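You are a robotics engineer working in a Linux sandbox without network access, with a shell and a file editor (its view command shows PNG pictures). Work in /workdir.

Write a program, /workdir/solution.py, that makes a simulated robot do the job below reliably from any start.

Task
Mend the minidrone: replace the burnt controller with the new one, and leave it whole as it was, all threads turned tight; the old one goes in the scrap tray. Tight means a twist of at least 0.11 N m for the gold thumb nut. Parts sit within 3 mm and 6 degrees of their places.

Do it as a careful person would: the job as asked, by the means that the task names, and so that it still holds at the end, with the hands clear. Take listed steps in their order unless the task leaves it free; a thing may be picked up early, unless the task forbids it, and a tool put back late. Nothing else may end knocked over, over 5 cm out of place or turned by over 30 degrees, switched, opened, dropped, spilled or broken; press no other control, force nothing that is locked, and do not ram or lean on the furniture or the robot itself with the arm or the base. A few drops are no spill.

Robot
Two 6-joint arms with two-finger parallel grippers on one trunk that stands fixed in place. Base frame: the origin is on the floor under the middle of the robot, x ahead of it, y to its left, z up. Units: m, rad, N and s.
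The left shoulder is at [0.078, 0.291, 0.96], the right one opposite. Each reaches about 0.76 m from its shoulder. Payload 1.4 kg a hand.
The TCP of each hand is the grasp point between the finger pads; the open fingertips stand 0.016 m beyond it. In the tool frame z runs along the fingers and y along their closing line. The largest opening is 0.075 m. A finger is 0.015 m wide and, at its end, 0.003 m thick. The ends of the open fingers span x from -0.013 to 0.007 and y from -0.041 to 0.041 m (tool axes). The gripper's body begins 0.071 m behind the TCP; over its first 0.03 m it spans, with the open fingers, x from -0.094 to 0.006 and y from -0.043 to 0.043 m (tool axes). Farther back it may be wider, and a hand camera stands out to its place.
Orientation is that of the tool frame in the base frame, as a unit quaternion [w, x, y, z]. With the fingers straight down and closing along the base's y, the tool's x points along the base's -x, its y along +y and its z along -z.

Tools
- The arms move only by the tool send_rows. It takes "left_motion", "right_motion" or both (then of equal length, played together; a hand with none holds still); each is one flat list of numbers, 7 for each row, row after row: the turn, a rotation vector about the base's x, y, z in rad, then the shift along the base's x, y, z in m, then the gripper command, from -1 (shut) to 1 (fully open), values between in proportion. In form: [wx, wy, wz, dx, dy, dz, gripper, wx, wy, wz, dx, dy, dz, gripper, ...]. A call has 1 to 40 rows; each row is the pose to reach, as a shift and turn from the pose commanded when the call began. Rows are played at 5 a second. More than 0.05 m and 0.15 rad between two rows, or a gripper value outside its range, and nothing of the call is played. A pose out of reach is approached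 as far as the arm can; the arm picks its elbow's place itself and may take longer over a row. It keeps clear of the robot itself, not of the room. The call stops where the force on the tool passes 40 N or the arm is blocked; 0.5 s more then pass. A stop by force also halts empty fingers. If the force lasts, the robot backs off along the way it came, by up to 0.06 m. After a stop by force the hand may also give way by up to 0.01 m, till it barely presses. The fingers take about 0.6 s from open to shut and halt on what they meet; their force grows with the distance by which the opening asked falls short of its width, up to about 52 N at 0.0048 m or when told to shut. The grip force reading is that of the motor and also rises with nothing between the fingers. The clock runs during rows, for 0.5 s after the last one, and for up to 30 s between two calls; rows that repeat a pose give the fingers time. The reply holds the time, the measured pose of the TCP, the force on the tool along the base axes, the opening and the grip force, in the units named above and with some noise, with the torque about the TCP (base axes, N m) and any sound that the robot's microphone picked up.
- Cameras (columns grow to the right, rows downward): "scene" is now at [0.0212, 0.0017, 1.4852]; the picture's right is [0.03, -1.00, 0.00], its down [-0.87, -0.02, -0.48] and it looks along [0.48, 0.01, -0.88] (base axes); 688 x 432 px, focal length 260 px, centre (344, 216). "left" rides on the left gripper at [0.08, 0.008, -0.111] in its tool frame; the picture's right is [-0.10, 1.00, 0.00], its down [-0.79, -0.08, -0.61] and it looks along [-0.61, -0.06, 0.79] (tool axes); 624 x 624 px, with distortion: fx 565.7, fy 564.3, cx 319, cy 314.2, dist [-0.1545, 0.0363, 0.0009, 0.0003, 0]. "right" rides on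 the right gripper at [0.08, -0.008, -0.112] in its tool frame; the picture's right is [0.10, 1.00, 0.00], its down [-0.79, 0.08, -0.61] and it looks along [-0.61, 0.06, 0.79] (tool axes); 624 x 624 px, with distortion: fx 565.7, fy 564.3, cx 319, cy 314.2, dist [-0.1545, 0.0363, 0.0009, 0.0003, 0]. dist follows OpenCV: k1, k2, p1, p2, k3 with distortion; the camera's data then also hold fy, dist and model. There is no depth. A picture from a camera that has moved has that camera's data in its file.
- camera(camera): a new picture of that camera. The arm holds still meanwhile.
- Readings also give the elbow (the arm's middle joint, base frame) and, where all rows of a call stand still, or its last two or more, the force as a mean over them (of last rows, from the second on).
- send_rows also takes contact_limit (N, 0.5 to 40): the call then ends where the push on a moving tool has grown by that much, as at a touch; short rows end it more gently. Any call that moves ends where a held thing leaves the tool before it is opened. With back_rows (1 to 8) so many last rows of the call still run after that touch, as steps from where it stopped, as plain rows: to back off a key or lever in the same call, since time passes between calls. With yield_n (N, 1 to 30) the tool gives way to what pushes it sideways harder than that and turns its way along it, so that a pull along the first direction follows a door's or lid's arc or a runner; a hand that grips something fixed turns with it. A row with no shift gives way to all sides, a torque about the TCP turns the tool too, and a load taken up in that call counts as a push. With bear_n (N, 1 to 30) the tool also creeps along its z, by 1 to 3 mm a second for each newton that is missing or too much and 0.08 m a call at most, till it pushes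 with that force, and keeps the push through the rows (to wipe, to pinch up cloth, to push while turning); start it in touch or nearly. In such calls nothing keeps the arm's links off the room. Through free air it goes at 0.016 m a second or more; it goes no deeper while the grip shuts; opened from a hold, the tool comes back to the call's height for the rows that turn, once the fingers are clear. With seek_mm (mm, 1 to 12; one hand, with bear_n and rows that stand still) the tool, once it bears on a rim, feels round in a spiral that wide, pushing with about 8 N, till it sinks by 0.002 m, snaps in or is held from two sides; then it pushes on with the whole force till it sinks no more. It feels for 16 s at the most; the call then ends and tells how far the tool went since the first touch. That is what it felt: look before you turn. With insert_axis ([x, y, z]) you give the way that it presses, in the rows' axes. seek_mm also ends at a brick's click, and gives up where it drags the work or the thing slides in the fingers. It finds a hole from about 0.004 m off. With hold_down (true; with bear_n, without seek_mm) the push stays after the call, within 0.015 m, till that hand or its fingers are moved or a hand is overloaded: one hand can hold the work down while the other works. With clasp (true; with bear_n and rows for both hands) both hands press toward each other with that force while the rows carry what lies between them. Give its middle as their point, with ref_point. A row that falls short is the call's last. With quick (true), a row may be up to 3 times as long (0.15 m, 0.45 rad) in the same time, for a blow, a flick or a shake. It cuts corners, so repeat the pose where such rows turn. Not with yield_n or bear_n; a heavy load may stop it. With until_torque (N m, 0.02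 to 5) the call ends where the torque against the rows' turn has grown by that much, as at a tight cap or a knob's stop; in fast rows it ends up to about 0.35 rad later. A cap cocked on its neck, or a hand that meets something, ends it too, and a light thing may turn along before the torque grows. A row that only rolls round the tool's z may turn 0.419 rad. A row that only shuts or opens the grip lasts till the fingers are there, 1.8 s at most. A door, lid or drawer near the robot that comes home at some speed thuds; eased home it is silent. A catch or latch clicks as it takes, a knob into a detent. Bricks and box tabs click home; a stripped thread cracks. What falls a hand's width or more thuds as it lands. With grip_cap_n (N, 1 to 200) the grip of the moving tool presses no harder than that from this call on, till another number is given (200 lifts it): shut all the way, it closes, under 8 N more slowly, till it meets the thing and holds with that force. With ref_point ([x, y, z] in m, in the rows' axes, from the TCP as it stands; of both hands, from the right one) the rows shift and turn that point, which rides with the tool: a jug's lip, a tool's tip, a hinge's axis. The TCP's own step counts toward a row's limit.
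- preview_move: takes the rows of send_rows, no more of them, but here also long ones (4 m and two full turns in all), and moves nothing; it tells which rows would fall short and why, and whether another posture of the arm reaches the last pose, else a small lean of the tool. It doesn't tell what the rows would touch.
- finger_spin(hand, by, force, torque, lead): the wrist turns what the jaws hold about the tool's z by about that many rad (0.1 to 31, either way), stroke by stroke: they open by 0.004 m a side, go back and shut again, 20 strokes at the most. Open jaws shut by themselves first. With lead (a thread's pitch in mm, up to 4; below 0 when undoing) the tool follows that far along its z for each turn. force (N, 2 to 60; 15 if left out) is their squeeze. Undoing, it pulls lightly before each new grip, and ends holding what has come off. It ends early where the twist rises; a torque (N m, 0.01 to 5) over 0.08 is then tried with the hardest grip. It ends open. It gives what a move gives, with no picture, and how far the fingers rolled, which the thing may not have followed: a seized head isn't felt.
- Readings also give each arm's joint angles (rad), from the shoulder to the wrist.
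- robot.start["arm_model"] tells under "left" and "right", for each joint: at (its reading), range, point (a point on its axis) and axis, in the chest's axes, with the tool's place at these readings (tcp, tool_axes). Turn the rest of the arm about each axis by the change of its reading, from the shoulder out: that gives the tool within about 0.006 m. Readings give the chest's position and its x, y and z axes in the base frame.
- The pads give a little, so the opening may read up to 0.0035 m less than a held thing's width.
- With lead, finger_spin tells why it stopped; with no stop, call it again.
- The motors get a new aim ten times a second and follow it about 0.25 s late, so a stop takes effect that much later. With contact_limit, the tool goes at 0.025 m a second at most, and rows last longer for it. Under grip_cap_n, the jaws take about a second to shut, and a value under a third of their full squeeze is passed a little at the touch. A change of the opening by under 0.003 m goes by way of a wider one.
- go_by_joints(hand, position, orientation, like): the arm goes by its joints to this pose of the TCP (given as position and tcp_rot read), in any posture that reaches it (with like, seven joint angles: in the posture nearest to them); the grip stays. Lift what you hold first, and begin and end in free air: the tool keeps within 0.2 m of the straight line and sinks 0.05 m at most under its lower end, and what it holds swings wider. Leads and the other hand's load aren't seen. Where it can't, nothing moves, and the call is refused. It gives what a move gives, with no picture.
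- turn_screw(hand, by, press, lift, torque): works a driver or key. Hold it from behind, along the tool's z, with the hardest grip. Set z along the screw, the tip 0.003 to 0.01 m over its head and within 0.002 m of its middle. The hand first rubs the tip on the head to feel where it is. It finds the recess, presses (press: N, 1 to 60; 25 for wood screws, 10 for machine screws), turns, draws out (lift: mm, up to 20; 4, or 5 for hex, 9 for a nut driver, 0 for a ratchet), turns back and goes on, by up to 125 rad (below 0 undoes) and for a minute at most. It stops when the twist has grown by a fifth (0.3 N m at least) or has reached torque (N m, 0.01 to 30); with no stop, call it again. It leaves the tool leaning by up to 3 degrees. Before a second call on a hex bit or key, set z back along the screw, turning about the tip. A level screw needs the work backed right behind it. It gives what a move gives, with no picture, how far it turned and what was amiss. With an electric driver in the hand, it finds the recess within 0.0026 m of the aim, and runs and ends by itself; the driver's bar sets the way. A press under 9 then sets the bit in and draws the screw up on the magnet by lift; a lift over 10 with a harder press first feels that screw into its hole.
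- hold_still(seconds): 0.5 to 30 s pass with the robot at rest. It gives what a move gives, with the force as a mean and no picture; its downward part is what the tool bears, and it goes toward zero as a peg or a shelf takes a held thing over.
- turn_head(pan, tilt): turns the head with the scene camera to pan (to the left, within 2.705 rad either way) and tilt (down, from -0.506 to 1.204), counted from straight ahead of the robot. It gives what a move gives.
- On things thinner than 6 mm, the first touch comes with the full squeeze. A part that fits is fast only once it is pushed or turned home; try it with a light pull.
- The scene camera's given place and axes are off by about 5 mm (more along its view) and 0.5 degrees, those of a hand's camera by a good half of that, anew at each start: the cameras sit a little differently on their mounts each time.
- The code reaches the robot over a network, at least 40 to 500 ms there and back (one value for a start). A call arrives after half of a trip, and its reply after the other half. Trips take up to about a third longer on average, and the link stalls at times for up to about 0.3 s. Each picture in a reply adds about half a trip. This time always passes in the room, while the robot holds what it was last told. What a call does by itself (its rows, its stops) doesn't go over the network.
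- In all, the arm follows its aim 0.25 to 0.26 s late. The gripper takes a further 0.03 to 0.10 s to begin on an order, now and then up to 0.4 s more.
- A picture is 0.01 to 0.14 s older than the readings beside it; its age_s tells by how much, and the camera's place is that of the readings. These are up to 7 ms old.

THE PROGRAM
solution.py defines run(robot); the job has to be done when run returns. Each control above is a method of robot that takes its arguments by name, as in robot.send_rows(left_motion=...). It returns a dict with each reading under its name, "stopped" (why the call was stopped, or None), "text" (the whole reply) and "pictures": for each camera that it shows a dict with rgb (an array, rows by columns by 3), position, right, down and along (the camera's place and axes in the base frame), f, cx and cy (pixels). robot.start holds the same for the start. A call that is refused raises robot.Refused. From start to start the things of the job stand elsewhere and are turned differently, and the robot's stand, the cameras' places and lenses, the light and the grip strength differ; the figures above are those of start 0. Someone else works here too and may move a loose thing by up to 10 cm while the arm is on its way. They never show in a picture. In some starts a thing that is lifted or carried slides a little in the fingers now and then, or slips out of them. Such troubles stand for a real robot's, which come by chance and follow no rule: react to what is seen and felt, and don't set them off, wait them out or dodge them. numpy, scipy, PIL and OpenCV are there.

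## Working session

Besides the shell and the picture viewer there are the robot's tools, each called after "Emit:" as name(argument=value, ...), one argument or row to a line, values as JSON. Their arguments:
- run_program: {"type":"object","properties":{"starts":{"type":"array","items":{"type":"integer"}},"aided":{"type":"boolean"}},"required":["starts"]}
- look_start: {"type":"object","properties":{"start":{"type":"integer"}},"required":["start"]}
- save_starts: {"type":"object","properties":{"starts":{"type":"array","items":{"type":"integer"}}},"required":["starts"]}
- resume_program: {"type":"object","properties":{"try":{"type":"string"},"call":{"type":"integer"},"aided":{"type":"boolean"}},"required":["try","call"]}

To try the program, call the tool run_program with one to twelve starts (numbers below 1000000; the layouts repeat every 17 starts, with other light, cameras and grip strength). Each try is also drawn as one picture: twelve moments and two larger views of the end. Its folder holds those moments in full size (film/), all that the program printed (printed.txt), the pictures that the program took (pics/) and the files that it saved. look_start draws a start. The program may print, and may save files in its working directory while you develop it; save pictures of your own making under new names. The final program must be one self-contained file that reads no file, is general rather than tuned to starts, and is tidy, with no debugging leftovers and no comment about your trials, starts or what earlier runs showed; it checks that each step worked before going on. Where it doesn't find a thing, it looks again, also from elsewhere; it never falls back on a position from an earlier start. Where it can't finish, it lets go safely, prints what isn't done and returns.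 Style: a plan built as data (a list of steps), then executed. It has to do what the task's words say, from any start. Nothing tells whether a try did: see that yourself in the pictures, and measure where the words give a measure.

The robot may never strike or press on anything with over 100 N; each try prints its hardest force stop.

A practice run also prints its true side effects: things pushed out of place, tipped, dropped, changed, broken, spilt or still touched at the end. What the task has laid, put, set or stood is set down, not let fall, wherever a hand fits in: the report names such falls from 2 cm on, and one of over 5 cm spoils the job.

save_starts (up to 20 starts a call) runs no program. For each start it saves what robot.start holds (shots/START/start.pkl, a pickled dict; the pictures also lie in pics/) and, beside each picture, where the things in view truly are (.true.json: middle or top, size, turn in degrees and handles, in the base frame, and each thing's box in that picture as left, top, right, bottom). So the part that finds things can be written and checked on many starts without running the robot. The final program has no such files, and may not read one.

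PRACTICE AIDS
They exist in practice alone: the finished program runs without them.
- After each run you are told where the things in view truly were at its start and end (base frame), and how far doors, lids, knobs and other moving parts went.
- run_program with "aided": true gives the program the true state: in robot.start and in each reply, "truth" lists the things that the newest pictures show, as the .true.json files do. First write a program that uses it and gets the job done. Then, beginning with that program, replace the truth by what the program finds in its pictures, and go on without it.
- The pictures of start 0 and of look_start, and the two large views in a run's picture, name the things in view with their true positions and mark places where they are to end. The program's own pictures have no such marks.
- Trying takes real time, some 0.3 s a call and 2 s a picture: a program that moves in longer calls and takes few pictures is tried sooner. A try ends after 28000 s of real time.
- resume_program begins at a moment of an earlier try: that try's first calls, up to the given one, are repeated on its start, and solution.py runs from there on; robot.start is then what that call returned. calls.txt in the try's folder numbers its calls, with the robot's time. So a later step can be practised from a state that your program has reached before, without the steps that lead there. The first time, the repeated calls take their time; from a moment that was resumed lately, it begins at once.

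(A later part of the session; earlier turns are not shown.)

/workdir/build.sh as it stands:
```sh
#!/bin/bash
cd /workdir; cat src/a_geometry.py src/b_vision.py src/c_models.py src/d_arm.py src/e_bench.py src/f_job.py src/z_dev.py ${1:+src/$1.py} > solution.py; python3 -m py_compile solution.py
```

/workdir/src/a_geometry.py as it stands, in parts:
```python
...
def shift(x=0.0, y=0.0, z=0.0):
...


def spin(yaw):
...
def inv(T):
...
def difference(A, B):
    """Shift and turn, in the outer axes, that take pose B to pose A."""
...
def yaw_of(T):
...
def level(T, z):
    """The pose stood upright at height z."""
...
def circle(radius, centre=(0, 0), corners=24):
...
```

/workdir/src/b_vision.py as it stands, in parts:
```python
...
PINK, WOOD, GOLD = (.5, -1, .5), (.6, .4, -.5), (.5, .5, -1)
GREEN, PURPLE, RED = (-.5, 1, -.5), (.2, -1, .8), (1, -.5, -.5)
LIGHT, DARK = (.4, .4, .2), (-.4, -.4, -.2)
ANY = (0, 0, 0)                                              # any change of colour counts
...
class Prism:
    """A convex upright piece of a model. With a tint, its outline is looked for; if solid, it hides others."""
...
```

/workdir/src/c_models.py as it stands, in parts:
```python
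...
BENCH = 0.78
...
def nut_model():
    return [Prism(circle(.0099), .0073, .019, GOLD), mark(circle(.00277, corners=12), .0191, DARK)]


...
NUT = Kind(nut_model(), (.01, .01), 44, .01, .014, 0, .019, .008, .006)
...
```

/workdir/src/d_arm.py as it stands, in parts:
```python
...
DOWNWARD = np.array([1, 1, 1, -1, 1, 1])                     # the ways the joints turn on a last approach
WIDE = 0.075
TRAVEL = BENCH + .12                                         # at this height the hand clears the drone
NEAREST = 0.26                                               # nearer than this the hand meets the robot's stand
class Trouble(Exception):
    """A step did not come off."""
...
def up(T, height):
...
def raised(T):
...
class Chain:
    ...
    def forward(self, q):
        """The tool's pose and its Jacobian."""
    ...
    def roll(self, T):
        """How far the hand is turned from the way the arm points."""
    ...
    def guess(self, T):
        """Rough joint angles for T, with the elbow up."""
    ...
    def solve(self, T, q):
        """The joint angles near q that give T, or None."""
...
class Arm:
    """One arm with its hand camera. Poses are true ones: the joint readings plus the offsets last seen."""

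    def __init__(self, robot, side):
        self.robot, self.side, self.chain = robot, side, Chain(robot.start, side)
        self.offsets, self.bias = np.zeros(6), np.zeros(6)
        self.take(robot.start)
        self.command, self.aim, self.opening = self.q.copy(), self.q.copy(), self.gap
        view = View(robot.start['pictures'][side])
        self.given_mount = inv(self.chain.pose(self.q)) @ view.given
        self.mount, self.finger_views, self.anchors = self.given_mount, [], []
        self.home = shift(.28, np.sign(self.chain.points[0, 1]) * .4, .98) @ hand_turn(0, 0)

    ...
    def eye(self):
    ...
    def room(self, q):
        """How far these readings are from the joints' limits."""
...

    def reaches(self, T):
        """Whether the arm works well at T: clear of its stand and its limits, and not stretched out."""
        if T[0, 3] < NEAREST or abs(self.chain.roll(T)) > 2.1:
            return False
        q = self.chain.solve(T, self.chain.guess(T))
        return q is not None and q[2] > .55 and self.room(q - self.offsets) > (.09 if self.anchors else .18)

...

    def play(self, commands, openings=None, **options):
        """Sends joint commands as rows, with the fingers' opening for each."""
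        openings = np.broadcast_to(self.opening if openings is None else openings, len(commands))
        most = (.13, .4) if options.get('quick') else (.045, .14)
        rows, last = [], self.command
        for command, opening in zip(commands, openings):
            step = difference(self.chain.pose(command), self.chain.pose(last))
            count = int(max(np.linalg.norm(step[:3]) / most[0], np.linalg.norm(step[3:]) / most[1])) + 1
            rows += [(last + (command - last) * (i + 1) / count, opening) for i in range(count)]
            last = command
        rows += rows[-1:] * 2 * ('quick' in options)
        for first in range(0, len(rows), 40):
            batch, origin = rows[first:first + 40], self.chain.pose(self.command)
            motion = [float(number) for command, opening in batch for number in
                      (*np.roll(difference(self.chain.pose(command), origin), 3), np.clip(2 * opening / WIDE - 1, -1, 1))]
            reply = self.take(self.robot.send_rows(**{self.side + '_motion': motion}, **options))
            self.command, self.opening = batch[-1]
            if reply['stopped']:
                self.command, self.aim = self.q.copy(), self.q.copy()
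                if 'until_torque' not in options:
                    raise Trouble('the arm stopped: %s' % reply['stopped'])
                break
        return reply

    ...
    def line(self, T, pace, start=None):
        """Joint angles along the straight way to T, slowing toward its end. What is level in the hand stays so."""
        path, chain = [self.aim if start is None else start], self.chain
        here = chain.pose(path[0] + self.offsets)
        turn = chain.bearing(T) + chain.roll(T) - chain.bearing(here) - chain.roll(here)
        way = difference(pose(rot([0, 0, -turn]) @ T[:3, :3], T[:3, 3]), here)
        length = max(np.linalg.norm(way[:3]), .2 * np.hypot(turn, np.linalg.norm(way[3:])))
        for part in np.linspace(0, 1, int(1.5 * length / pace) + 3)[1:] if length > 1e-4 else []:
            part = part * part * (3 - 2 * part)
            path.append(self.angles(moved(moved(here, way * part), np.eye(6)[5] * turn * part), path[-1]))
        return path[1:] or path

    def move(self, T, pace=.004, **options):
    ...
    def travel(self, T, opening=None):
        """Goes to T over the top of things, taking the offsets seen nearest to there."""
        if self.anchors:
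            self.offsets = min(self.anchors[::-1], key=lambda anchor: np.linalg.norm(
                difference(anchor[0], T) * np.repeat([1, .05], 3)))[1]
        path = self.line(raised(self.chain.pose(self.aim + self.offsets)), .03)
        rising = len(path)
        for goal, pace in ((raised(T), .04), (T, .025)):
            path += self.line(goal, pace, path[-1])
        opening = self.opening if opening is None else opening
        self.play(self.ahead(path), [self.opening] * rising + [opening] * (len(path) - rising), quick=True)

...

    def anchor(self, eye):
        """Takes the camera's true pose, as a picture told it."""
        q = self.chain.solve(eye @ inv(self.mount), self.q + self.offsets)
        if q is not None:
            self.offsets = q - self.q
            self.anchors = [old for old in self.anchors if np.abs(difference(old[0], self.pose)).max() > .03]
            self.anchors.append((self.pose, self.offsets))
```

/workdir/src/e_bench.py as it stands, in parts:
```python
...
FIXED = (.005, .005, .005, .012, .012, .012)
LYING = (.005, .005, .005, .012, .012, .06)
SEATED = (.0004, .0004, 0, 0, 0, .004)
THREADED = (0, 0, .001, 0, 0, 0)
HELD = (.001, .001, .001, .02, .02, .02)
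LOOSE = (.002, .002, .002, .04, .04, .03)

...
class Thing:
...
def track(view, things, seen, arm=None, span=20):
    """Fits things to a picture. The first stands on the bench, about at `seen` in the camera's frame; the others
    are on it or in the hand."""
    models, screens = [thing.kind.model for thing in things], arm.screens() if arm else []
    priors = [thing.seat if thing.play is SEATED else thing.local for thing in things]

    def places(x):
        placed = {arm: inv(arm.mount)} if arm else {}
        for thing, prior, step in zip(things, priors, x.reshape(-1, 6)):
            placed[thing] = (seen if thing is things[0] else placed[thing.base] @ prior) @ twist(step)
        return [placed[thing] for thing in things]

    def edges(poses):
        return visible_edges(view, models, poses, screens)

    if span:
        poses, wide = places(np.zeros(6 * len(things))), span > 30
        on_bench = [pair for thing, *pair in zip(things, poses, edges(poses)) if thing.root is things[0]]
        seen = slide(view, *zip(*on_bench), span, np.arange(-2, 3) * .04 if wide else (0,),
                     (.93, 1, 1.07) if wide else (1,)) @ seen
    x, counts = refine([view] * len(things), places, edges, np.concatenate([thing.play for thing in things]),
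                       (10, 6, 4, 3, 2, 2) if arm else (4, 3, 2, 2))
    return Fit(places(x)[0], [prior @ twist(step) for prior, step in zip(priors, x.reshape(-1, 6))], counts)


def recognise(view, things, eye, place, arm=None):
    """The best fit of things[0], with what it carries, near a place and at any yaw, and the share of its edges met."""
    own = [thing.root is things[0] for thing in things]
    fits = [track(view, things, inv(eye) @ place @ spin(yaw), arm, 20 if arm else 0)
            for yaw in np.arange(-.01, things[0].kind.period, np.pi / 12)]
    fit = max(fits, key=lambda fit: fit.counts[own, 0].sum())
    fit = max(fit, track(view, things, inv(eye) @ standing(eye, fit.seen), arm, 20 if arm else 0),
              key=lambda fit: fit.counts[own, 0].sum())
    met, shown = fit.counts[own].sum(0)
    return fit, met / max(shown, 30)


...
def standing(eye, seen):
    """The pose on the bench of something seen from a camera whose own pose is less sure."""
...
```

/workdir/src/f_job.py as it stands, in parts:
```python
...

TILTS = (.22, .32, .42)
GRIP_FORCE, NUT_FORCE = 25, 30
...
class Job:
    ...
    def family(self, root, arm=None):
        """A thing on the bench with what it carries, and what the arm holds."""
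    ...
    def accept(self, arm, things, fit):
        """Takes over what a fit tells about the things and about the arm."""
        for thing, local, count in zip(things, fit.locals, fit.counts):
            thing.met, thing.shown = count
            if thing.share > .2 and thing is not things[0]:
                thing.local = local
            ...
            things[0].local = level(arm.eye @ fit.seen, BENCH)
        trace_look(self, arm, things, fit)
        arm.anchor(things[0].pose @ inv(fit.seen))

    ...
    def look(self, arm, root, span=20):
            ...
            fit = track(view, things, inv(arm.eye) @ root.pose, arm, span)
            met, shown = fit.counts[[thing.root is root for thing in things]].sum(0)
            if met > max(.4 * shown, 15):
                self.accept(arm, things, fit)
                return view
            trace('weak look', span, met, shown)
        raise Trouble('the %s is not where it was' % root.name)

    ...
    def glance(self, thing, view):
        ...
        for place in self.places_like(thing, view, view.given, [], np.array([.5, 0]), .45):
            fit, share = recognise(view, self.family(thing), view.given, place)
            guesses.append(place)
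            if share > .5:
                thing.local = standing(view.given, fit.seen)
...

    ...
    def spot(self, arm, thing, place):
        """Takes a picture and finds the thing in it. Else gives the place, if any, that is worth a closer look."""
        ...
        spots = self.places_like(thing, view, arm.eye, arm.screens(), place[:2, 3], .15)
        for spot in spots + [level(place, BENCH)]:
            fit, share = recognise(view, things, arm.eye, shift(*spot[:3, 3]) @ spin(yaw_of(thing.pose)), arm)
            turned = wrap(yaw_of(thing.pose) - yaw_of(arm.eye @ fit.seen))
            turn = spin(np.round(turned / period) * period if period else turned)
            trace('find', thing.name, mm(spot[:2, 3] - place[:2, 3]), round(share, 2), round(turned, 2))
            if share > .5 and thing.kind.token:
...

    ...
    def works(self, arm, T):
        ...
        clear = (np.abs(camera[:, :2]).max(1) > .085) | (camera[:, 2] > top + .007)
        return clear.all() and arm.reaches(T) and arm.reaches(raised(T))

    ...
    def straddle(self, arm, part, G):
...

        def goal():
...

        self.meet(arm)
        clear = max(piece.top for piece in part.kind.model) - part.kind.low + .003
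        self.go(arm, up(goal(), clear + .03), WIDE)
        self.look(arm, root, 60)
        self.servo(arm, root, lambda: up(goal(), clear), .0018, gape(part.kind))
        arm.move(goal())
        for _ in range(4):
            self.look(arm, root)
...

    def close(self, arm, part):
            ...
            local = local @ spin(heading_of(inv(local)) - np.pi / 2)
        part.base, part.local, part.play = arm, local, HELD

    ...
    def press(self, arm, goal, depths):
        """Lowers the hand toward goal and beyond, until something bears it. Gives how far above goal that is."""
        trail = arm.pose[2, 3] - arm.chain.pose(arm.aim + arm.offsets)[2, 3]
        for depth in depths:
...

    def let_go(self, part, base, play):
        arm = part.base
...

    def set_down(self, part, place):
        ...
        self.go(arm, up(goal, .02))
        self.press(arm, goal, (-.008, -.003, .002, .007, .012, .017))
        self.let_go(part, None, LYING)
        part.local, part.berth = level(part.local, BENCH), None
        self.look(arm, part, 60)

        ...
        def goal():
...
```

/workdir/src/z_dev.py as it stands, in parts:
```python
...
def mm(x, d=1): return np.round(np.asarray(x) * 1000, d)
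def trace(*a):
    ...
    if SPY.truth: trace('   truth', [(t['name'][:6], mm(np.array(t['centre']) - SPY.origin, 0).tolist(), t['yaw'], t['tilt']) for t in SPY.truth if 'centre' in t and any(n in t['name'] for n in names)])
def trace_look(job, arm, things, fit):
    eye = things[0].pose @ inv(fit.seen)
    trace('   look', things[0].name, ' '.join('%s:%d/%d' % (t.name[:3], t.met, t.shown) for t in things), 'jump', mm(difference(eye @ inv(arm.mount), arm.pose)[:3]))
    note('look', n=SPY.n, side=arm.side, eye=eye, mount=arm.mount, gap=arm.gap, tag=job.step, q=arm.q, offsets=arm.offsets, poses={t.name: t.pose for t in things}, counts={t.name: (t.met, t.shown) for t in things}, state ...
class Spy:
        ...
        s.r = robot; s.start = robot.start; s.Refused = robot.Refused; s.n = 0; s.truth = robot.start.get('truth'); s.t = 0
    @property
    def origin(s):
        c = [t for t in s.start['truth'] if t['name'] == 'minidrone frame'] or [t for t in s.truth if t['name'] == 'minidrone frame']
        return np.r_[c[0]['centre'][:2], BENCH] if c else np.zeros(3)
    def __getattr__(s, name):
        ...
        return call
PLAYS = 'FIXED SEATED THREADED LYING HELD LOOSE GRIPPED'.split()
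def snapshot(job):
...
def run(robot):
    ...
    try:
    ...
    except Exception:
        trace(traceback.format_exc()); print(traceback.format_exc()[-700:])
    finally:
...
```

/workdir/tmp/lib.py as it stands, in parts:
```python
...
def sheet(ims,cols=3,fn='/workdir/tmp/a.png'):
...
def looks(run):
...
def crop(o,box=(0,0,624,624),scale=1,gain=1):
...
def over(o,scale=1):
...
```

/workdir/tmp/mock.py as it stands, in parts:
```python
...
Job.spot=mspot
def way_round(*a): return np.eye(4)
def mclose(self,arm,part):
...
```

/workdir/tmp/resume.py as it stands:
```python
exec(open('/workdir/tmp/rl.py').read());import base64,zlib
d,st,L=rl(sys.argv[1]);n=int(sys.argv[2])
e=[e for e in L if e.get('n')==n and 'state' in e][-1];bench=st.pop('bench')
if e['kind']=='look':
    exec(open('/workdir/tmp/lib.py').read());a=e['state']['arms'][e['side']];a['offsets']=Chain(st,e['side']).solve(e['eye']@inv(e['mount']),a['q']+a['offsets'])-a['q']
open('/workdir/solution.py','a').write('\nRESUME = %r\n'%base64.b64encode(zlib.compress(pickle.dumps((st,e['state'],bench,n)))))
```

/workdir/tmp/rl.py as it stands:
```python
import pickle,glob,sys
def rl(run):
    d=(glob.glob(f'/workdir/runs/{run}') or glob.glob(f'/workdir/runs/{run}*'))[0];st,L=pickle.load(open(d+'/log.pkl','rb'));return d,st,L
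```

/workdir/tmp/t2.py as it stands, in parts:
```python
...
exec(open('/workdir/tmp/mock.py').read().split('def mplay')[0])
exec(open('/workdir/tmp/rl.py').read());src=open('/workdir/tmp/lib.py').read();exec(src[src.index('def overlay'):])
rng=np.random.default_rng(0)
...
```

```bash
cd /workdir; cat > tmp/ed.py <<'E'
class Ed:
    def __init__(s,n): s.p='/workdir/src/%s.py'%n;s.s=open(s.p).read()
    def rep(s,a,b):
        assert a in s.s,'missing: '+a
        s.s=s.s.replace(a,b);return s
    def between(s,a,b,new):
        i=s.s.index(a);j=s.s.index(b,i) if b else len(s.s);s.s=s.s[:i]+new+s.s[j:];return s
    def save(s): open(s.p,'w').write(s.s)
E
python3 - <<'E'
exec(open('/workdir/tmp/ed.py').read())
e=Ed('d_arm')
e.rep('''Poses are true ones: the joint readings plus the offsets last seen."""''','''Poses are true ones: the joint readings put right by the offsets last seen,
    which are an angle for each joint and a shift of the whole arm."""''')
e.rep("self.offsets, self.bias = np.zeros(6), np.zeros(6)","self.offsets, self.bias = np.zeros(9), np.zeros(6)")
e.rep('''    @property
    def pose(self):
        return self.chain.pose(self.q + self.offsets)
''','''    def pose_at(self, q):
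        return shift(*self.offsets[6:]) @ self.chain.pose(q + self.offsets[:6])

    @property
    def pose(self):
        return self.pose_at(self.q)
''')
e.between("    def reaches(self, T):","    def play(self",'''    def readings(self, T, near):
        """The joint readings near the given ones at which the tool is at T, or None."""
        q = self.chain.solve(shift(*-self.offsets[6:]) @ T, near + self.offsets[:6])
        return None if q is None else q - self.offsets[:6]

    def reaches(self, T, bend=.55):
        """Whether the arm works well at T: clear of its stand and its limits, and with its elbow bent."""
        if T[0, 3] < NEAREST or abs(self.chain.roll(T)) > 2.1:
            return False
        q = self.readings(T, self.chain.guess(T))
        return q is not None and q[2] > bend and self.room(q) > (.09 if self.anchors else .18)

    def angles(self, T, near):
        q = self.readings(T, near)
        if q is None or self.room(q) < .02:
            raise Trouble('a pose is out of reach')
        return q

''')
e.rep("here = chain.pose(path[0] + self.offsets)","here = self.pose_at(path[0])")
e.rep("raised(self.chain.pose(self.aim + self.offsets))","raised(self.pose_at(self.aim))")
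e.between("    def anchor(self, eye):",None,'''    def anchor(self, T):
        """Takes the least offsets that put the tool where it was seen or felt to be."""
        for _ in range(5):
            J = np.c_[self.chain.forward(self.q + self.offsets[:6])[1], np.eye(6)[:, :3]]
            wanted = difference(T, self.pose) + J @ self.offsets
            self.offsets = OFFSET_SPREAD * np.linalg.lstsq(J * OFFSET_SPREAD, wanted, rcond=None)[0]
        self.anchors = [old for old in self.anchors if np.abs(difference(old[0], T)).max() > .03] + [(T, self.offsets)]
''')
e.rep("WIDE = 0.075\n","OFFSET_SPREAD = np.repeat([.03, .008], (6, 3))\nWIDE = 0.075\n")
e.save()
e=Ed('b_vision');e.rep("LIGHT, DARK = (.4, .4, .2), (-.4, -.4, -.2)","LIGHT, DARK, BRASS = (.4, .4, .2), (-.4, -.4, -.2), (.6, .6, -.85)").save()
e=Ed('c_models');e.rep("Prism(circle(.0099), .0073, .019, GOLD)","Prism(circle(.0099), .0073, .019, BRASS)").save()
e=Ed('e_bench')
e.rep("SEATED = (","STANDING = (.005, .005, 0, 0, 0, 0)\nSEATED = (")
e.rep('''                     (.93, 1, 1.07) if wide else (1,)) @ seen
''','''                     (.93, 1, 1.07) if wide else (1,)) @ seen
        if things[0].play is not FIXED:
            seen = inv(arm.eye) @ standing(arm.eye, seen)
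''')
e.rep("(10, 6, 4, 3, 2, 2) if arm else (4, 3, 2, 2))","(4, 3, 2, 2) if not arm else (10, 8, 6, 6, 4, 3, 2, 2) if span > 30 else (10, 6, 4, 3, 2, 2))")
e.save()
e=Ed('z_dev');e.rep("'FIXED SEATED","'STANDING FIXED SEATED").save()
e=Ed('f_job')
e.rep("arm.anchor(things[0].pose @ inv(fit.seen))","arm.anchor(things[0].pose @ inv(arm.mount @ fit.seen))")
e.rep("arm.reaches(T) and arm.reaches(raised(T))","arm.reaches(T) and arm.reaches(raised(T), .4)")
e.rep("TILTS = (.22, .32, .42)","TILTS = (.22, .32, .42, .5)")
e.rep("arm.chain.pose(arm.aim + arm.offsets)","arm.pose_at(arm.aim)")
e.between("        for spot in spots + [level(place, BENCH)]:","            turned =",'''        for spot in [None] + spots:
            if spot is None:
                fit = track(view, things, inv(arm.eye) @ thing.pose, arm, 130 if thing is self.jig else 60)
            else:
                fit = recognise(view, things, arm.eye, spot @ spin(yaw_of(thing.pose)), arm)
            share = share_of(things, fit)
''')
e.rep("mm(spot[:2, 3] - place[:2, 3]), round(share","spot is not None and mm(spot[:2, 3] - place[:2, 3]), round(share")
e.rep('''            met, shown = fit.counts[[thing.root is root for thing in things]].sum(0)
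            if met > max(.4 * shown, 15):''','''            if share_of(things, fit) > .45:''')
e.rep("trace('weak look', span, met, shown)","trace('weak look', span, fit.counts)")
e.rep('''            fit, share = recognise(view, self.family(thing), view.given, place)
            guesses.append(place)
            if share > .5:''','''            fit = recognise(view, self.family(thing), view.given, place)
            guesses.append(place)
            if share_of(self.family(thing), fit) > .5:''')
e.rep('''        clear = max(piece.top for piece in part.kind.model) - part.kind.low + .003
''','''        clear = max(piece.top for piece in part.kind.model) - part.kind.low + (.003 if root is self.jig else .007)
''')
e.rep('''        arm.move(goal())
        for _ in range(4):''','''        if part.play is STANDING:                            # a nut's size does not tell how far down it is
            self.touch(arm, up(goal(), -part.kind.low))
            arm.move(up(goal(), .002))
        arm.move(goal())
        for _ in range(4):''')
e.rep('''    def let_go(self''','''    def touch(self, arm, goal):
        """Feels for the bench, which the hand or its load meets at goal."""
        height = self.press(arm, goal, np.arange(-.008, .02, .005))
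        arm.anchor(up(arm.pose, goal[2, 3] - arm.pose[2, 3]))

    def let_go(self''')
e.rep('''        self.press(arm, goal, (-.008, -.003, .002, .007, .012, .017))
        self.let_go(part, None, LYING)
''','''        self.touch(arm, goal)
        self.let_go(part, None, STANDING if part.kind is NUT else LYING)
''')
e.save()
e=Ed('e_bench')
e.between("def recognise(","def way_round(",'''def share_of(things, fit):
    """How much of the outline of things[0] and what it carries lies on edges."""
    met, shown = fit.counts[[thing.root is things[0] for thing in things]].sum(0)
    return met / max(shown, 30)


def recognise(view, things, eye, place, arm=None):
    """The best fit of things[0], with what it carries, near a place and at any yaw."""
    def met(fit):
        return fit.counts[[thing.root is things[0] for thing in things], 0].sum()

    fit = max((track(view, things, inv(eye) @ place @ spin(yaw), arm, 28 if arm else 0)
               for yaw in np.arange(-.01, things[0].kind.period, np.pi / 12)), key=met)
    return max(fit, track(view, things, inv(eye) @ standing(eye, fit.seen), arm, 0), key=met)


''').save()
E
sed -i "s/a\['offsets'\]=Chain.*$/pass/" tmp/resume.py; sed -i "s/^        trace_look(self, arm, things, fit)$/        before = arm.pose/; s/^        arm.anchor(things\[0\].pose @ inv(arm.mount @ fit.seen))$/&\n        trace_look(self, arm, things, fit, before)/" src/f_job.py; sed -i "s/def trace_look(job, arm, things, fit):/def trace_look(job, arm, things, fit, before):/; s/inv(arm.mount), arm.pose)\[:3\]))/inv(arm.mount), before)[:3]))/" src/z_dev.py; sed -i 's/        height = self.press(arm, goal, np.arange(-.008, .02, .005))/        self.press(arm, goal, np.arange(-.008, .02, .005))/' src/f_job.py; ./build.sh; python3 tmp/mock.py 4 | cut -c1-100
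```

```text
START 4 sim 390 real 29
     0.0 n=0 stroke left [ 0.5  -1.56  0.64]
    26.9 n=13 set down first nut [-112.  -24.] -1.57 room 16.0
    37.4 n=18 stroke left [ 0.26 -1.6   1.  ]
    59.6 n=28 set down second nut [-112.   32.] -1.57 room 16.0
    70.7 n=33 route canopy left [ -16. -120.    0.] 1.57 -1.57
    84.9 n=41 set down canopy [ -16. -120.] 1.57 room 16.0
   100.5 n=48 route flight board left [ 88. 136.   0.] 1.57 -1.57
   114.3 n=56 set down flight board [ 88. 136.] 1.57 room 16.0
   130.3 n=63 route burnt controller left [-13. 172.   4.] 1.57 -1.57
   172.3 n=83 route new controller right [ -64. -200.    0.] 0.79 1.41
   185.2 n=90 set down new controller [ -64. -200.] 0.79 room 20.0
   202.6 n=97 route new controller left [ 0.  0. 26.] 0.0 -0.79
   242.6 n=116 route flight board left [ 0.  0. 35.] 0.0 0.0
   280.4 n=135 route canopy left [ 0.  0. 52.] 0.0 0.0
   319.6 n=154 route first nut left [  0. -42.  54.] -0.93 -0.0
   354.2 n=175 route second nut left [ 0. 42. 54.] -0.57 -0.0
```

```bash
cd /workdir; python3 - <<'E'
exec(open('/workdir/tmp/ed.py').read())
e=Ed('f_job')
e.rep("part.base, part.local, part.play = arm, local, HELD","part.base, part.local, part.play = arm, local, UPRIGHT if part.kind is NUT else HELD").save()
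Ed('e_bench').rep("LOOSE = (","UPRIGHT = (.001, .001, 0, 0, 0, 0)\nLOOSE = (").save()
Ed('z_dev').rep("'STANDING FIXED","'UPRIGHT STANDING FIXED").save()
E
grep -n "pulled" -B12 src/f_job.py | head -30
```

```text
434-                self.wind(arm, nut, start, end, tilt)
435-                continue
436-            P, threaded = level(nut.pose, nut.pose[2, 3]), nut.local
437-            self.close(arm, nut)
438-            try:
439-                lift = arm.ahead(arm.line(up(P @ grasp(NUT, start, tilt), PULL), .004))
440-                arm.play(lift + self.sweep(arm, up(P, PULL), start, end, tilt), quick=True)
441-                self.frame.play = LOOSE
442-                self.look(arm, self.jig)
443-            finally:
444-                self.frame.play = SEATED
445-                free = self.rise(nut) > NUT.rise + .0008
446:                trace('pulled', mm(self.rise(nut)), mm(self.frame.local[:3, 3]))
```

```bash
cd /workdir; ./build.sh
```

```text
(no output)
```

Emit:
run_program(
  starts=[1,4,13,6],
  aided=true,
)

```text
start 1: the program ran to its end; ended at 551 s after 253 calls; force stops 0; side effects: none; picture: runs/021_start1/film.png
truly, at the start (base frame, m): new controller middle [0.407, -0.203, 0.784], turned -63.0 degrees; purple flight board middle [0.384, -0.04, 0.82], turned -90.0 degrees; canopy plate middle [0.384, -0.04, 0.842], turned -90.0 degrees; gold thumb nut middle [0.384, 0.002, 0.844], turned -90.0 degrees; gold thumb nut middle [0.384, -0.082, 0.844], turned -90.0 degrees; burnt controller middle [0.384, -0.036, 0.811], turned -90.0 degrees; scrap tray top [0.371, 0.132, 0.784], turned 90.0 degrees; scrap tray middle [0.371, 0.132, 0.794], turned -90.0 degrees; minidrone frame middle [0.384, -0.04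, 0.815], turned -90.0 degrees; orange left-turning propeller middle [0.576, -0.2, 0.783], turned -171.0 degrees; orange right-turning propeller middle [0.561, -0.342, 0.783], turned -134.0 degrees
truly, at the end (base frame, m): new controller middle [0.384, -0.035, 0.811], turned -90.0 degrees; purple flight board middle [0.383, -0.039, 0.82], turned -90.0 degrees; canopy plate middle [0.384, -0.039, 0.842], turned -90.0 degrees; gold thumb nut middle [0.484, 0.074, 0.789], turned -46.0 degrees; gold thumb nut middle [0.508, -0.031, 0.789], turned -89.0 degrees; burnt controller middle [0.369, 0.134, 0.788], turned 0.0 degrees; scrap tray top [0.371, 0.132, 0.784], turned 90.0 degrees; minidrone frame middle [0.384, -0.04, 0.815], turned -90.0 degrees; orange left-turning propeller middle [0.576, -0.2, 0.783], turned -171.0 degrees; scrap tray middle [0.371, 0.132, 0.794], turned -90.0 degrees; white parts tray middle [0.726, -0.076, 0.797], turned 92.0 degrees; red screwdriver middle [0.701, 0.014, 0.792], turned 175.0 degrees; steel tweezers middle [0.772, 0.079, 0.782], turned 96.0 degrees; 250 mm cable tie middle [0.858, -0.018, 0.783], turned 6.0 degrees; 250 mm cable tie middle [0.857, 0.006, 0.783], turned 6.0 degrees; 250 mm cable tie middle [0.859, -0.006, 0.783], turned 6.0 degrees
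truly, parts that move: arm switch turns from -16 (shut) to 16 (open) degrees: -16 at the start, -16 to -16 on the way, -16 at the end
^^^^^^^^^^^^^^^^^^^^^^^^^^^^^^^^^^^^^^^^^^^^^^^^^^^
  File "solution.py", line 1136, in fetch
    self.pick(arm, part, G)
    ~~~~~~~~~^^^^^^^^^^^^^^
  File "solution.py", line 1114, in pick
    self.straddle(arm, part, G)
    ~~~~~~~~~~~~~^^^^^^^^^^^^^^
  File "solution.py", line 1086, in straddle
    self.servo(arm, root, lambda: up(goal(), clear), .0018, gape(part.kind))
    ~~~~~~~~~~^^^^^^^^^^^^^^^^^^^^^^^^^^^^^^^^^^^^^^^^^^^^^^^^^^^^^^^^^^^^^^
  File "solution.py", line 1068, in servo
    self.look(arm, root)
    ~~~~~~~~~^^^^^^^^^^^
  File "solution.py", line 890, in look
    raise Trouble('the %s is not where it was' % root.name)
<run_path>.Trouble: the first nut is not where it was

start 4: the program ran to its end; ended at 434 s after 168 calls; force stops 0; side effects: none; picture: runs/021_start4/film.png
truly, at the start (base frame, m): new controller middle [0.502, -0.144, 0.784], turned -99.0 degrees; purple flight board middle [0.534, 0.11, 0.82], turned -90.0 degrees; canopy plate middle [0.534, 0.11, 0.842], turned -90.0 degrees; gold thumb nut middle [0.534, 0.152, 0.844], turned -90.0 degrees; gold thumb nut middle [0.534, 0.068, 0.844], turned -90.0 degrees; burnt controller middle [0.534, 0.114, 0.811], turned -90.0 degrees; minidrone frame middle [0.534, 0.11, 0.815], turned -90.0 degrees; scrap tray middle [0.521, 0.282, 0.794], turned -90.0 degrees; orange right-turning propeller middle [0.711, -0.192, 0.783], turned -134.0 degrees; spare battery connector middle [0.763, -0.303, 0.784], turned 131.0 degrees; battery lead middle [0.776, -0.361, 0.79]; battery lead middle [0.783, -0.361, 0.79]; purple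 battery plug middle [0.789, -0.301, 0.784], turned 96.0 degrees; purple flight battery middle [0.77, -0.445, 0.795], turned -92.0 degrees; orange left-turning propeller middle [0.726, -0.05, 0.783], turned -171.0 degrees
truly, at the end (base frame, m): new controller middle [0.502, -0.144, 0.784], turned -99.0 degrees; purple flight board middle [0.534, 0.11, 0.82], turned -88.0 degrees; gold thumb nut middle [0.427, 0.211, 0.789], turned -27.0 degrees; gold thumb nut middle [0.429, 0.086, 0.789], turned -69.0 degrees; burnt controller middle [0.534, 0.114, 0.811], turned -88.0 degrees; scrap tray top [0.521, 0.282, 0.784], turned 90.0 degrees; minidrone frame middle [0.534, 0.11, 0.815], turned -90.0 degrees; scrap tray middle [0.521, 0.282, 0.794], turned -90.0 degrees; orange left-turning propeller middle [0.726, -0.05, 0.783], turned -171.0 degrees; white parts tray middle [0.876, 0.074, 0.797], turned 92.0 degrees; orange right-turning propeller middle [0.711, -0.192, 0.783], turned -134.0 degrees; green left-turning propeller middle [0.815, -0.142, 0.783], turned 152.0 degrees
truly, parts that move: beeper switch turns from -16 (shut) to 16 (open) degrees: -16 at the start, -16 to -16 on the way, -16 at the end
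  getattr(job, action)(*(job.named[name] for name in names))
    ~~~~~~~~~~~~~~~~~~~~^^^^^^^^^^^^^^^^^^^^^^^^^^^^^^^^^^^^^^
  File "solution.py", line 1267, in set_aside
    self.set_down(part, self.fetch(part, lambda: self.bare_places(part)))
                        ~~~~~~~~~~^^^^^^^^^^^^^^^^^^^^^^^^^^^^^^^^^^^^^^
  File "solution.py", line 1136, in fetch
    self.pick(arm, part, G)
    ~~~~~~~~~^^^^^^^^^^^^^^
  File "solution.py", line 1114, in pick
    self.straddle(arm, part, G)
    ~~~~~~~~~~~~~^^^^^^^^^^^^^^
  File "solution.py", line 1098, in straddle
    raise Trouble('the fingers do not get round the %s' % part.name)
<run_path>.Trouble: the fingers do not get round the flight board

start 13: the program ran to its end; ended at 333 s after 141 calls; force stops 0; side effects: mend frame is still touched; picture: runs/021_start13/film.png
truly, at the start (base frame, m): new controller middle [0.306, -0.237, 0.784], turned 4.0 degrees; purple flight board middle [0.384, -0.09, 0.82], turned -90.0 degrees; canopy plate middle [0.384, -0.09, 0.842], turned -90.0 degrees; gold thumb nut middle [0.384, -0.048, 0.844], turned -90.0 degrees; gold thumb nut middle [0.384, -0.132, 0.844], turned -90.0 degrees; burnt controller middle [0.384, -0.086, 0.811], turned -90.0 degrees; scrap tray top [0.371, 0.082, 0.784], turned 90.0 degrees; minidrone frame middle [0.384, -0.09, 0.815], turned -90.0 degrees; scrap tray middle [0.371, 0.082, 0.794], turned -90.0 degrees; orange left-turning propeller middle [0.576, -0.25, 0.783], turned -171.0 degrees; orange right-turning propeller middle [0.561, -0.392, 0.783], turned -134.0 degrees; capacitor middle [0.571, -0.501, 0.79], turned -170.0 degrees
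truly, at the end (base frame, m): new controller middle [0.306, -0.237, 0.784], turned 4.0 degrees; purple flight board middle [0.431, -0.22, 0.784], turned -90.0 degrees; canopy plate middle [0.513, -0.138, 0.79], turned -89.0 degrees; gold thumb nut middle [0.503, -0.044, 0.789], turned -157.0 degrees; gold thumb nut middle [0.409, -0.285, 0.789], turned -67.0 degrees; burnt controller middle [0.383, -0.087, 0.811], turned -90.0 degrees; scrap tray top [0.371, 0.082, 0.784], turned 90.0 degrees; minidrone frame middle [0.383, -0.09, 0.815], turned -90.0 degrees; scrap tray middle [0.371, 0.082, 0.794], turned -90.0 degrees; white parts tray middle [0.726, -0.126, 0.797], turned 92.0 degrees; red screwdriver middle [0.701, -0.037, 0.792], turned 175.0 degrees; green left-turning propeller middle [0.665, -0.342, 0.783], turned 152.0 degrees; steel tweezers middle [0.772, 0.029, 0.782], turned 96.0 degrees; rubber battery pad middle [0.83, -0.106, 0.781], turned 90.0 degrees
truly, parts that move: beeper switch turns from -16 (shut) to 16 (open) degrees: -16 at the start, -16 to -16 on the way, -16 at the end; transmitter model wheel turns from 0 (shut) to 360 (open) degrees: -0 at the start, -0 to -0 on the way, -0 at the end
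olution.py", line 1430, in dev_plan
    getattr(job, action)(*(job.named[name] for name in names))
    ~~~~~~~~~~~~~~~~~~~~^^^^^^^^^^^^^^^^^^^^^^^^^^^^^^^^^^^^^^
  File "solution.py", line 1287, in scrap
    goal = self.fetch(part, lambda: [self.tray.pose @ shift(z=.004) @ spin(turn * np.pi / 4) for turn in (2, 6, 0, 4, 1, 3, 5, 7)])
  File "solution.py", line 1136, in fetch
    self.pick(arm, part, G)
    ~~~~~~~~~^^^^^^^^^^^^^^
  File "solution.py", line 1115, in pick
    self.close(arm, part)
    ~~~~~~~~~~^^^^^^^^^^^
  File "solution.py", line 1106, in close
    raise Trouble('the fingers have not got the %s' % part.name)
<run_path>.Trouble: the fingers have not got the burnt controller

start 6: the program ran to its end; ended at 151 s after 54 calls; force stops 0; side effects: none; picture: runs/021_start6/film.png
truly, at the start (base frame, m): new controller middle [0.542, -0.291, 0.784], turned -11.0 degrees; purple flight board middle [0.484, -0.09, 0.82], turned -90.0 degrees; canopy plate middle [0.484, -0.09, 0.842], turned -90.0 degrees; gold thumb nut middle [0.484, -0.048, 0.844], turned -90.0 degrees; gold thumb nut middle [0.484, -0.132, 0.844], turned -90.0 degrees; burnt controller middle [0.484, -0.086, 0.811], turned -90.0 degrees; scrap tray top [0.471, 0.082, 0.784], turned 90.0 degrees; scrap tray middle [0.471, 0.082, 0.794], turned -90.0 degrees; minidrone frame middle [0.484, -0.09, 0.815], turned -90.0 degrees
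truly, at the end (base frame, m): new controller middle [0.542, -0.291, 0.784], turned -11.0 degrees; purple flight board middle [0.483, -0.09, 0.82], turned -90.0 degrees; canopy plate middle [0.483, -0.09, 0.842], turned -90.0 degrees; gold thumb nut middle [0.483, -0.048, 0.844], turned -90.0 degrees; gold thumb nut middle [0.555, -0.202, 0.789], turned 56.0 degrees; burnt controller middle [0.483, -0.086, 0.811], turned -90.0 degrees; scrap tray top [0.471, 0.082, 0.784], turned 90.0 degrees; minidrone frame middle [0.483, -0.09, 0.815], turned -90.0 degrees; orange left-turning propeller middle [0.676, -0.25, 0.783], turned -171.0 degrees; orange right-turning propeller middle [0.661, -0.392, 0.783], turned -134.0 degrees; green left-turning propeller middle [0.765, -0.341, 0.783], turned 152.0 degrees; white parts tray middle [0.826, -0.126, 0.797], turned 92.0 degrees; scrap tray middle [0.471, 0.082, 0.794], turned -90.0 degrees; red screwdriver middle [0.801, -0.036, 0.792], turned 175.0 degrees; arm switch middle [0.875, -0.329, 0.854], turned to -16.0 degrees (shut -16.0, open 16.0); drone transmitter middle [0.894, -0.27, 0.799], turned 93.0 degrees
truly, parts that move: arm switch turns from -16 (shut) to 16 (open) degrees: -16 at the start, -16 to -16 on the way, -16 at the end
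v_plan)(job, first)
    ~~~~~~~~~~~~~~~~~~~~~~~~~~~~~~~~~~~~~~~~~^^^^^^^^^^^^
  File "solution.py", line 1430, in dev_plan
    getattr(job, action)(*(job.named[name] for name in names))
    ~~~~~~~~~~~~~~~~~~~~^^^^^^^^^^^^^^^^^^^^^^^^^^^^^^^^^^^^^^
  File "solution.py", line 1267, in set_aside
    self.set_down(part, self.fetch(part, lambda: self.bare_places(part)))
    ~~~~~~~~~~~~~^^^^^^^^^^^^^^^^^^^^^^^^^^^^^^^^^^^^^^^^^^^^^^^^^^^^^^^^
  File "solution.py", line 1181, in set_down
    self.look(arm, part, 60)
    ~~~~~~~~~^^^^^^^^^^^^^^^
  File "solution.py", line 890, in look
    raise Trouble('the %s is not where it was' % root.name)
<run_path>.Trouble: the first nut is not where it was
```

```bash
cd /workdir; sed -i 's/trace(traceback.format_exc()); print(traceback.format_exc()\[-700:\])/trace("FAIL", " < ".join("%s:%d" % (f.name, f.lineno) for f in traceback.extract_tb(__import__("sys").exc_info()[2])[:1:-1]), traceback.format_exc().strip().split("\\n")[-1])/' src/z_dev.py; cat > tmp/tr.py <<'E'
"""compact trace: tr.py RUN [from] [to] [-l]"""
import sys,glob,re
a=[x for x in sys.argv[2:] if x[0]!='-'];lo=int(a[0]) if a else 0;hi=int(a[1]) if len(a)>1 else 1e9
full='-l' in sys.argv;out=[];last=None
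for l in open(glob.glob('/workdir/runs/%s/trace.txt'%sys.argv[1])[0]):
    m=re.match(r' *([\d.]+) n=(\d+) +(.*)',l)
    if not m or not lo<=int(m[2])<=hi: continue
    t=re.sub(r'\[ +','[',re.sub(r' +',' ',m[3])).replace(' ]',']');k=t.split()[0]
    if k=='look':
        if not full: continue
        t=re.sub(r'(jig|fra):\d+/\d+ ','',t) if '-j' not in sys.argv else t
    if k=='wind' and '-w' not in sys.argv: t='wind '+t.split()[1]
    if k in('servo','straddle') and '-r' not in sys.argv: t=k+' '+' '.join(t.split()[1:4])+']'
    if k==last and k in('wind','servo','press','straddle','find'): out[-1]+=' |'+t[len(k):]
    else: out.append(('%s %s'%(m[2],t))+(' t=%s'%m[1] if k=='=====' else ''))
    last=k
print('\n'.join(out))
E
python3 tmp/tr.py 021_start1
```

```text
0 ===== survey t=0.0
4 ===== make_room new controller t=9.1
4 ===== make_room canopy t=9.1
4 ===== make_room flight board t=9.1
4 ===== unscrew first nut t=9.1
4 stroke right [0.26 -1.19 2.41]
6 find jig False 0.71 -0.04
10 servo [-1. -3.8 -3.4] | [-0.3 0.4 0.8]
14 straddle [0.4 1. -0.1]
16 wind 0.48 | 0.9 | 1.29 | 1.76 | 2.19 | 2.62 | 3.24 | 3.64 | 3.97 | 4.39
35 gap 0.019
37 pulled 12.3 [-1. -1.2 -3.]
38 ===== set_aside first nut t=122.8
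38 set down first nut [120. 8.] 0.01 room 16.0
40 press -8.0 11.5 1.2 | -3.0 6.7 1.2 | 2.0 1.1 1.2 | 7.0 -2.8 1.2
47 ===== unscrew second nut t=138.5
47 stroke left [0.26 -2.53 1.07]
50 find jig False 0.75 -0.02
54 servo [1.3 2.2 0.2] | [-0.7 0.1 -2.3]
58 straddle [-1.2 0.2 -0.1]
60 wind 0.13 | 0.59 | 1.22 | 1.5 | 2.03 | 2.48 | 3.0 | 3.41 | 3.86 | 4.31
79 gap 0.019
81 pulled 12.4 [0. 0.2 0.]
82 ===== set_aside second nut t=254.0
82 set down second nut [96. 120.] -0.78 room 23.0
84 press -8.0 11.1 2.4 | -3.0 6.0 2.4 | 2.0 0.4 2.4 | 7.0 -3.0 2.4 | 12.0 -3.4 2.4
92 ===== set_aside canopy t=271.1
92 route canopy right [120. -88. 0.] 0.01 1.58
97 servo [1.5 -0.5 0.7]
99 straddle [0.6 0.3 1.4] | [-0.1 -0.8 -0.3]
102 gap 0.015
104 set down canopy [120. -88.] 0.01 room 16.0
106 press -8.0 10.4 2.1 | -3.0 5.1 2.1 | 2.0 0.8 2.1 | 7.0 -4.3 2.1 | 12.0 -6.5 2.1
114 ===== read_arrow flight board t=311.9
116 way round [94. 0. -91. 1.]
116 ===== set_aside flight board t=315.8
116 route flight board right [-64. -128. 0.] 0.01 1.58
120 servo [1.3 -0. 1.3]
122 straddle [0.9 0.3 0.8]
123 gap 0.039
125 set down flight board [-64. -128.] 0.01 room 24.0
127 press -8.0 6.6 -3.0 | -3.0 2.4 -3.0 | 2.0 1.3 -3.0
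133 ===== scrap burnt controller t=343.8
136 find scrap tray False 0.63 -0.02
136 route burnt controller left [-14. 173. 4.] 1.58 -1.56
140 servo [1.1 -2.7 3.] | [0. -1.1 0.8]
144 straddle [-0.4 -0.9 0.5]
145 gap 0.042
151 press -3.0 4.6 -2.0
155 in the tray [-4. 1.6 10.4] 0.778
155 ===== fit new controller t=386.9
158 find new controller False 0.73 -0.01
158 way round [53. 2. -3. -2.]
158 route new controller right [-1. -0. 26.] 0.01 2.05
162 servo [1.1 -1.1 -1.6]
164 straddle [1. -0.5 0.7]
165 gap 0.042
170 servo [1.1 0.5 1.1] | [-0.9 -0.8 -0.9] | [-0.8 -0.4 -0.4] | [0.7 0.6 1.5] | [0.5 0.6 0.2] | [-0.8 -1.2 -1.]
181 press -17.5 18.6 -1.0 | -12.5 13.8 -1.0 | -7.5 8.7 -1.0 | -2.5 3.3 -1.0 | 2.5 0.4 -1.0
187 offered [0.6 0.5 0.3]
190 seated [0.6 0.5 0.2 -1. 0.6 1.9]
190 ===== fit flight board t=448.3
192 find flight board False 0.87 0.0
192 way round [118. 0. -115. 0.]
192 route flight board right [-0. 0. 35.] 0.01 1.58
196 servo [0.5 1.3 -0.5]
198 straddle [0.9 1.6 -0.1]
199 gap 0.039
204 servo [0.9 1. 1.7] | [0.6 -0.8 0.3] | [0.4 0.6 0.7] | [0.5 0.5 -0.] | [-0. -0.5 0.]
213 press -8.5 9.3 0.1 | -3.5 4.1 0.1 | 1.5 -0.5 0.1 | 6.5 -0.8 0.1
218 offered [-0.2 0.3 -0.1]
221 seated [-0.2 0.3 -0.1 -0.1 4. 1.3]
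221 ===== fit canopy t=498.1
223 find canopy False 0.62 -0.0
223 route canopy right [-0. 0. 52.] 0.01 1.58
227 servo [-0.6 0.6 0.6]
229 straddle [1.4 1.5 2.2] | [0.3 1.1 0.7]
232 gap 0.015
237 servo [1.5 0.8 0.4] | [-0.1 -0.3 -0.7]
240 press -3.0 2.3 -0.6 | 2.0 0.0 -0.6 | 7.0 -0.6 -0.6
244 offered [0.3 0.4 0.2]
247 seated [0.3 0.5 -0.1 6.1 6.5 -5.5]
247 ===== screw_on first nut t=539.0
249 find first nut False 0.81 0.06
249 route first nut right [-0. -42. 54.] 1.63 0.71
253 weak look 20 [[16.4968 46.]]
253 weak look 90 [[15.3466 46.]]
253 Traceback (most recent call last):
```

```bash
cd /workdir; python3 tmp/tr.py 021_start1 247 300 -l; python3 tmp/tr.py 021_start6 40 300 -l; python3 tmp/tr.py 021_start13 125 300 -l;  python3 tmp/tr.py 021_start4 135 300 -l; cat > tmp/v3.py <<'E'
"""v3.py RUN:n[r] ... crops around the fingertips; r = raw"""
exec(open('/workdir/tmp/lib.py').read())
ims=[];C={}
for a in sys.argv[1:]:
    run,n=a.split(':');raw=n.endswith('r');n=int(n.rstrip('r'))
    if run not in C: C[run]=looks(run)
    o=C[run][n];im=crop(o) if raw or 'poses' not in o else over(o)
    im=np.ascontiguousarray(im[:468]);cv2.putText(im,a,(4,460),0,.6,(255,255,0),2);ims.append(im)
sheet(ims,2 if len(ims)<5 else 3)
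E
python3 tmp/v3.py 021_start1:251 021_start1:253r 021_start6:54r 021_start13:140 021_start4:159 021_start4:167
```

```text
247 look jig new:16/19 fli:24/29 can:100/124 jump [-1.3 -1.1 -1.3]
247 seated [0.3 0.5 -0.1 6.1 6.5 -5.5]
247 ===== screw_on first nut t=539.0
249 find first nut False 0.81 0.06
249 look first nut fir:37/46 jump [0. -0. 0.]
249 route first nut right [-0. -42. 54.] 1.63 0.71
251 look first nut fir:23/46 jump [0. 0. 0.]
253 weak look 20 [[16.4968 46.]]
253 weak look 90 [[15.3466 46.]]
253 Traceback (most recent call last):
41 look jig bur:11/22 fli:32/37 can:55/83 fir:14/27 sec:0/0 jump [-1. 2.2 -0.4]
41 pulled 5.0 [-0.6 0. 0.5]
44 look jig bur:7/14 fli:32/34 can:50/77 fir:42/46 sec:11/19 jump [0.9 -1.8 0.7]
45 gap 0.018
47 look jig bur:9/21 fli:30/35 can:55/85 fir:17/28 sec:0/0 jump [-1.5 1.3 -0.1]
47 pulled 12.2 [-0.6 0.2 -0.4]
48 ===== set_aside first nut t=139.5
48 set down first nut [72. -112.] -0.0 room 16.0
50 press -8.0 10.9 -7.8
54 weak look 60 [[16.3786 46.]]
54 weak look 90 [[16.3786 46.]]
54 Traceback (most recent call last):
125 press -8.0 7.0 -0.4 | -3.0 2.1 -0.4 | 2.0 -2.5 -0.4 | 7.0 -2.6 -0.4
132 look flight board fli:111/186 jump [0.1 0.1 -0.9]
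132 ===== scrap burnt controller t=317.0
134 find scrap tray False 0.7 -0.02
134 look scrap tray scr:71/103 jump [0.3 1. 2.]
134 route burnt controller right [9. -177. 4.] -1.56 1.58
136 look jig bur:129/139 jump [-0.2 1.2 1.]
138 look jig bur:115/130 jump [0.3 -1.3 -0.]
138 servo [0.3 -1.2 0.1]
140 look jig bur:118/129 jump [0.1 -0.5 0.3]
140 straddle [0.1 -0.1 0.6]
141 gap 0.045
141 Traceback (most recent call last):
136 look jig bur:1/18 fli:11/16 can:91/123 jump [0.2 -0.2 -0.1]
136 servo [-0.3 0.3 1.2]
138 look jig bur:3/18 fli:10/15 can:78/110 jump [-0.1 0.1 -0.4]
138 straddle [0.1 0.2 2.9]
140 look jig bur:1/17 fli:7/13 can:81/109 jump [-0. -0.3 0.6]
140 straddle [-1.3 0.1 0.5]
141 gap 0.015
143 look jig bur:0/12 fli:0/0 can:73/106 jump [-0.3 0.8 -1.4]
143 set down canopy [64. 248.] 1.57 room 8.0
145 press -8.0 10.9 2.8 | -3.0 6.1 2.8 | 2.0 5.6 2.8
151 look canopy can:73/123 jump [1.1 0. 5.4]
151 ===== read_arrow flight board t=401.2
153 look jig bur:19/47 fli:138/165 jump [-0.7 0.6 -0.]
153 way round [74. 1. -72. 1.]
153 ===== set_aside flight board t=406.2
153 route flight board left [-88. -136. 0.] 1.57 -1.57
155 look jig bur:15/31 fli:137/163 jump [-1.7 -2.4 -0.4]
157 look jig bur:13/28 fli:130/161 jump [2. 2.4 1.6]
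157 servo [1.5 0.7 -1.3]
159 look jig bur:11/27 fli:130/162 jump [-0.2 -0.3 0.1]
159 servo [-0.2 -0.2 1.]
161 look jig bur:12/27 fli:128/161 jump [0.2 0.1 -0.1]
161 straddle [1.2 -0.9 2.6]
163 look jig bur:11/27 fli:125/161 jump [-0.3 0.4 -0.8]
163 straddle [1.2 -1. 2.1]
165 look jig bur:12/27 fli:127/161 jump [0.4 -0.1 1.]
165 straddle [1.9 -1.4 2.9]
167 look jig bur:11/26 fli:117/161 jump [0. -0.2 -0.3]
167 straddle [-0.7 -0.5 -6.5]
168 Traceback (most recent call last):
```

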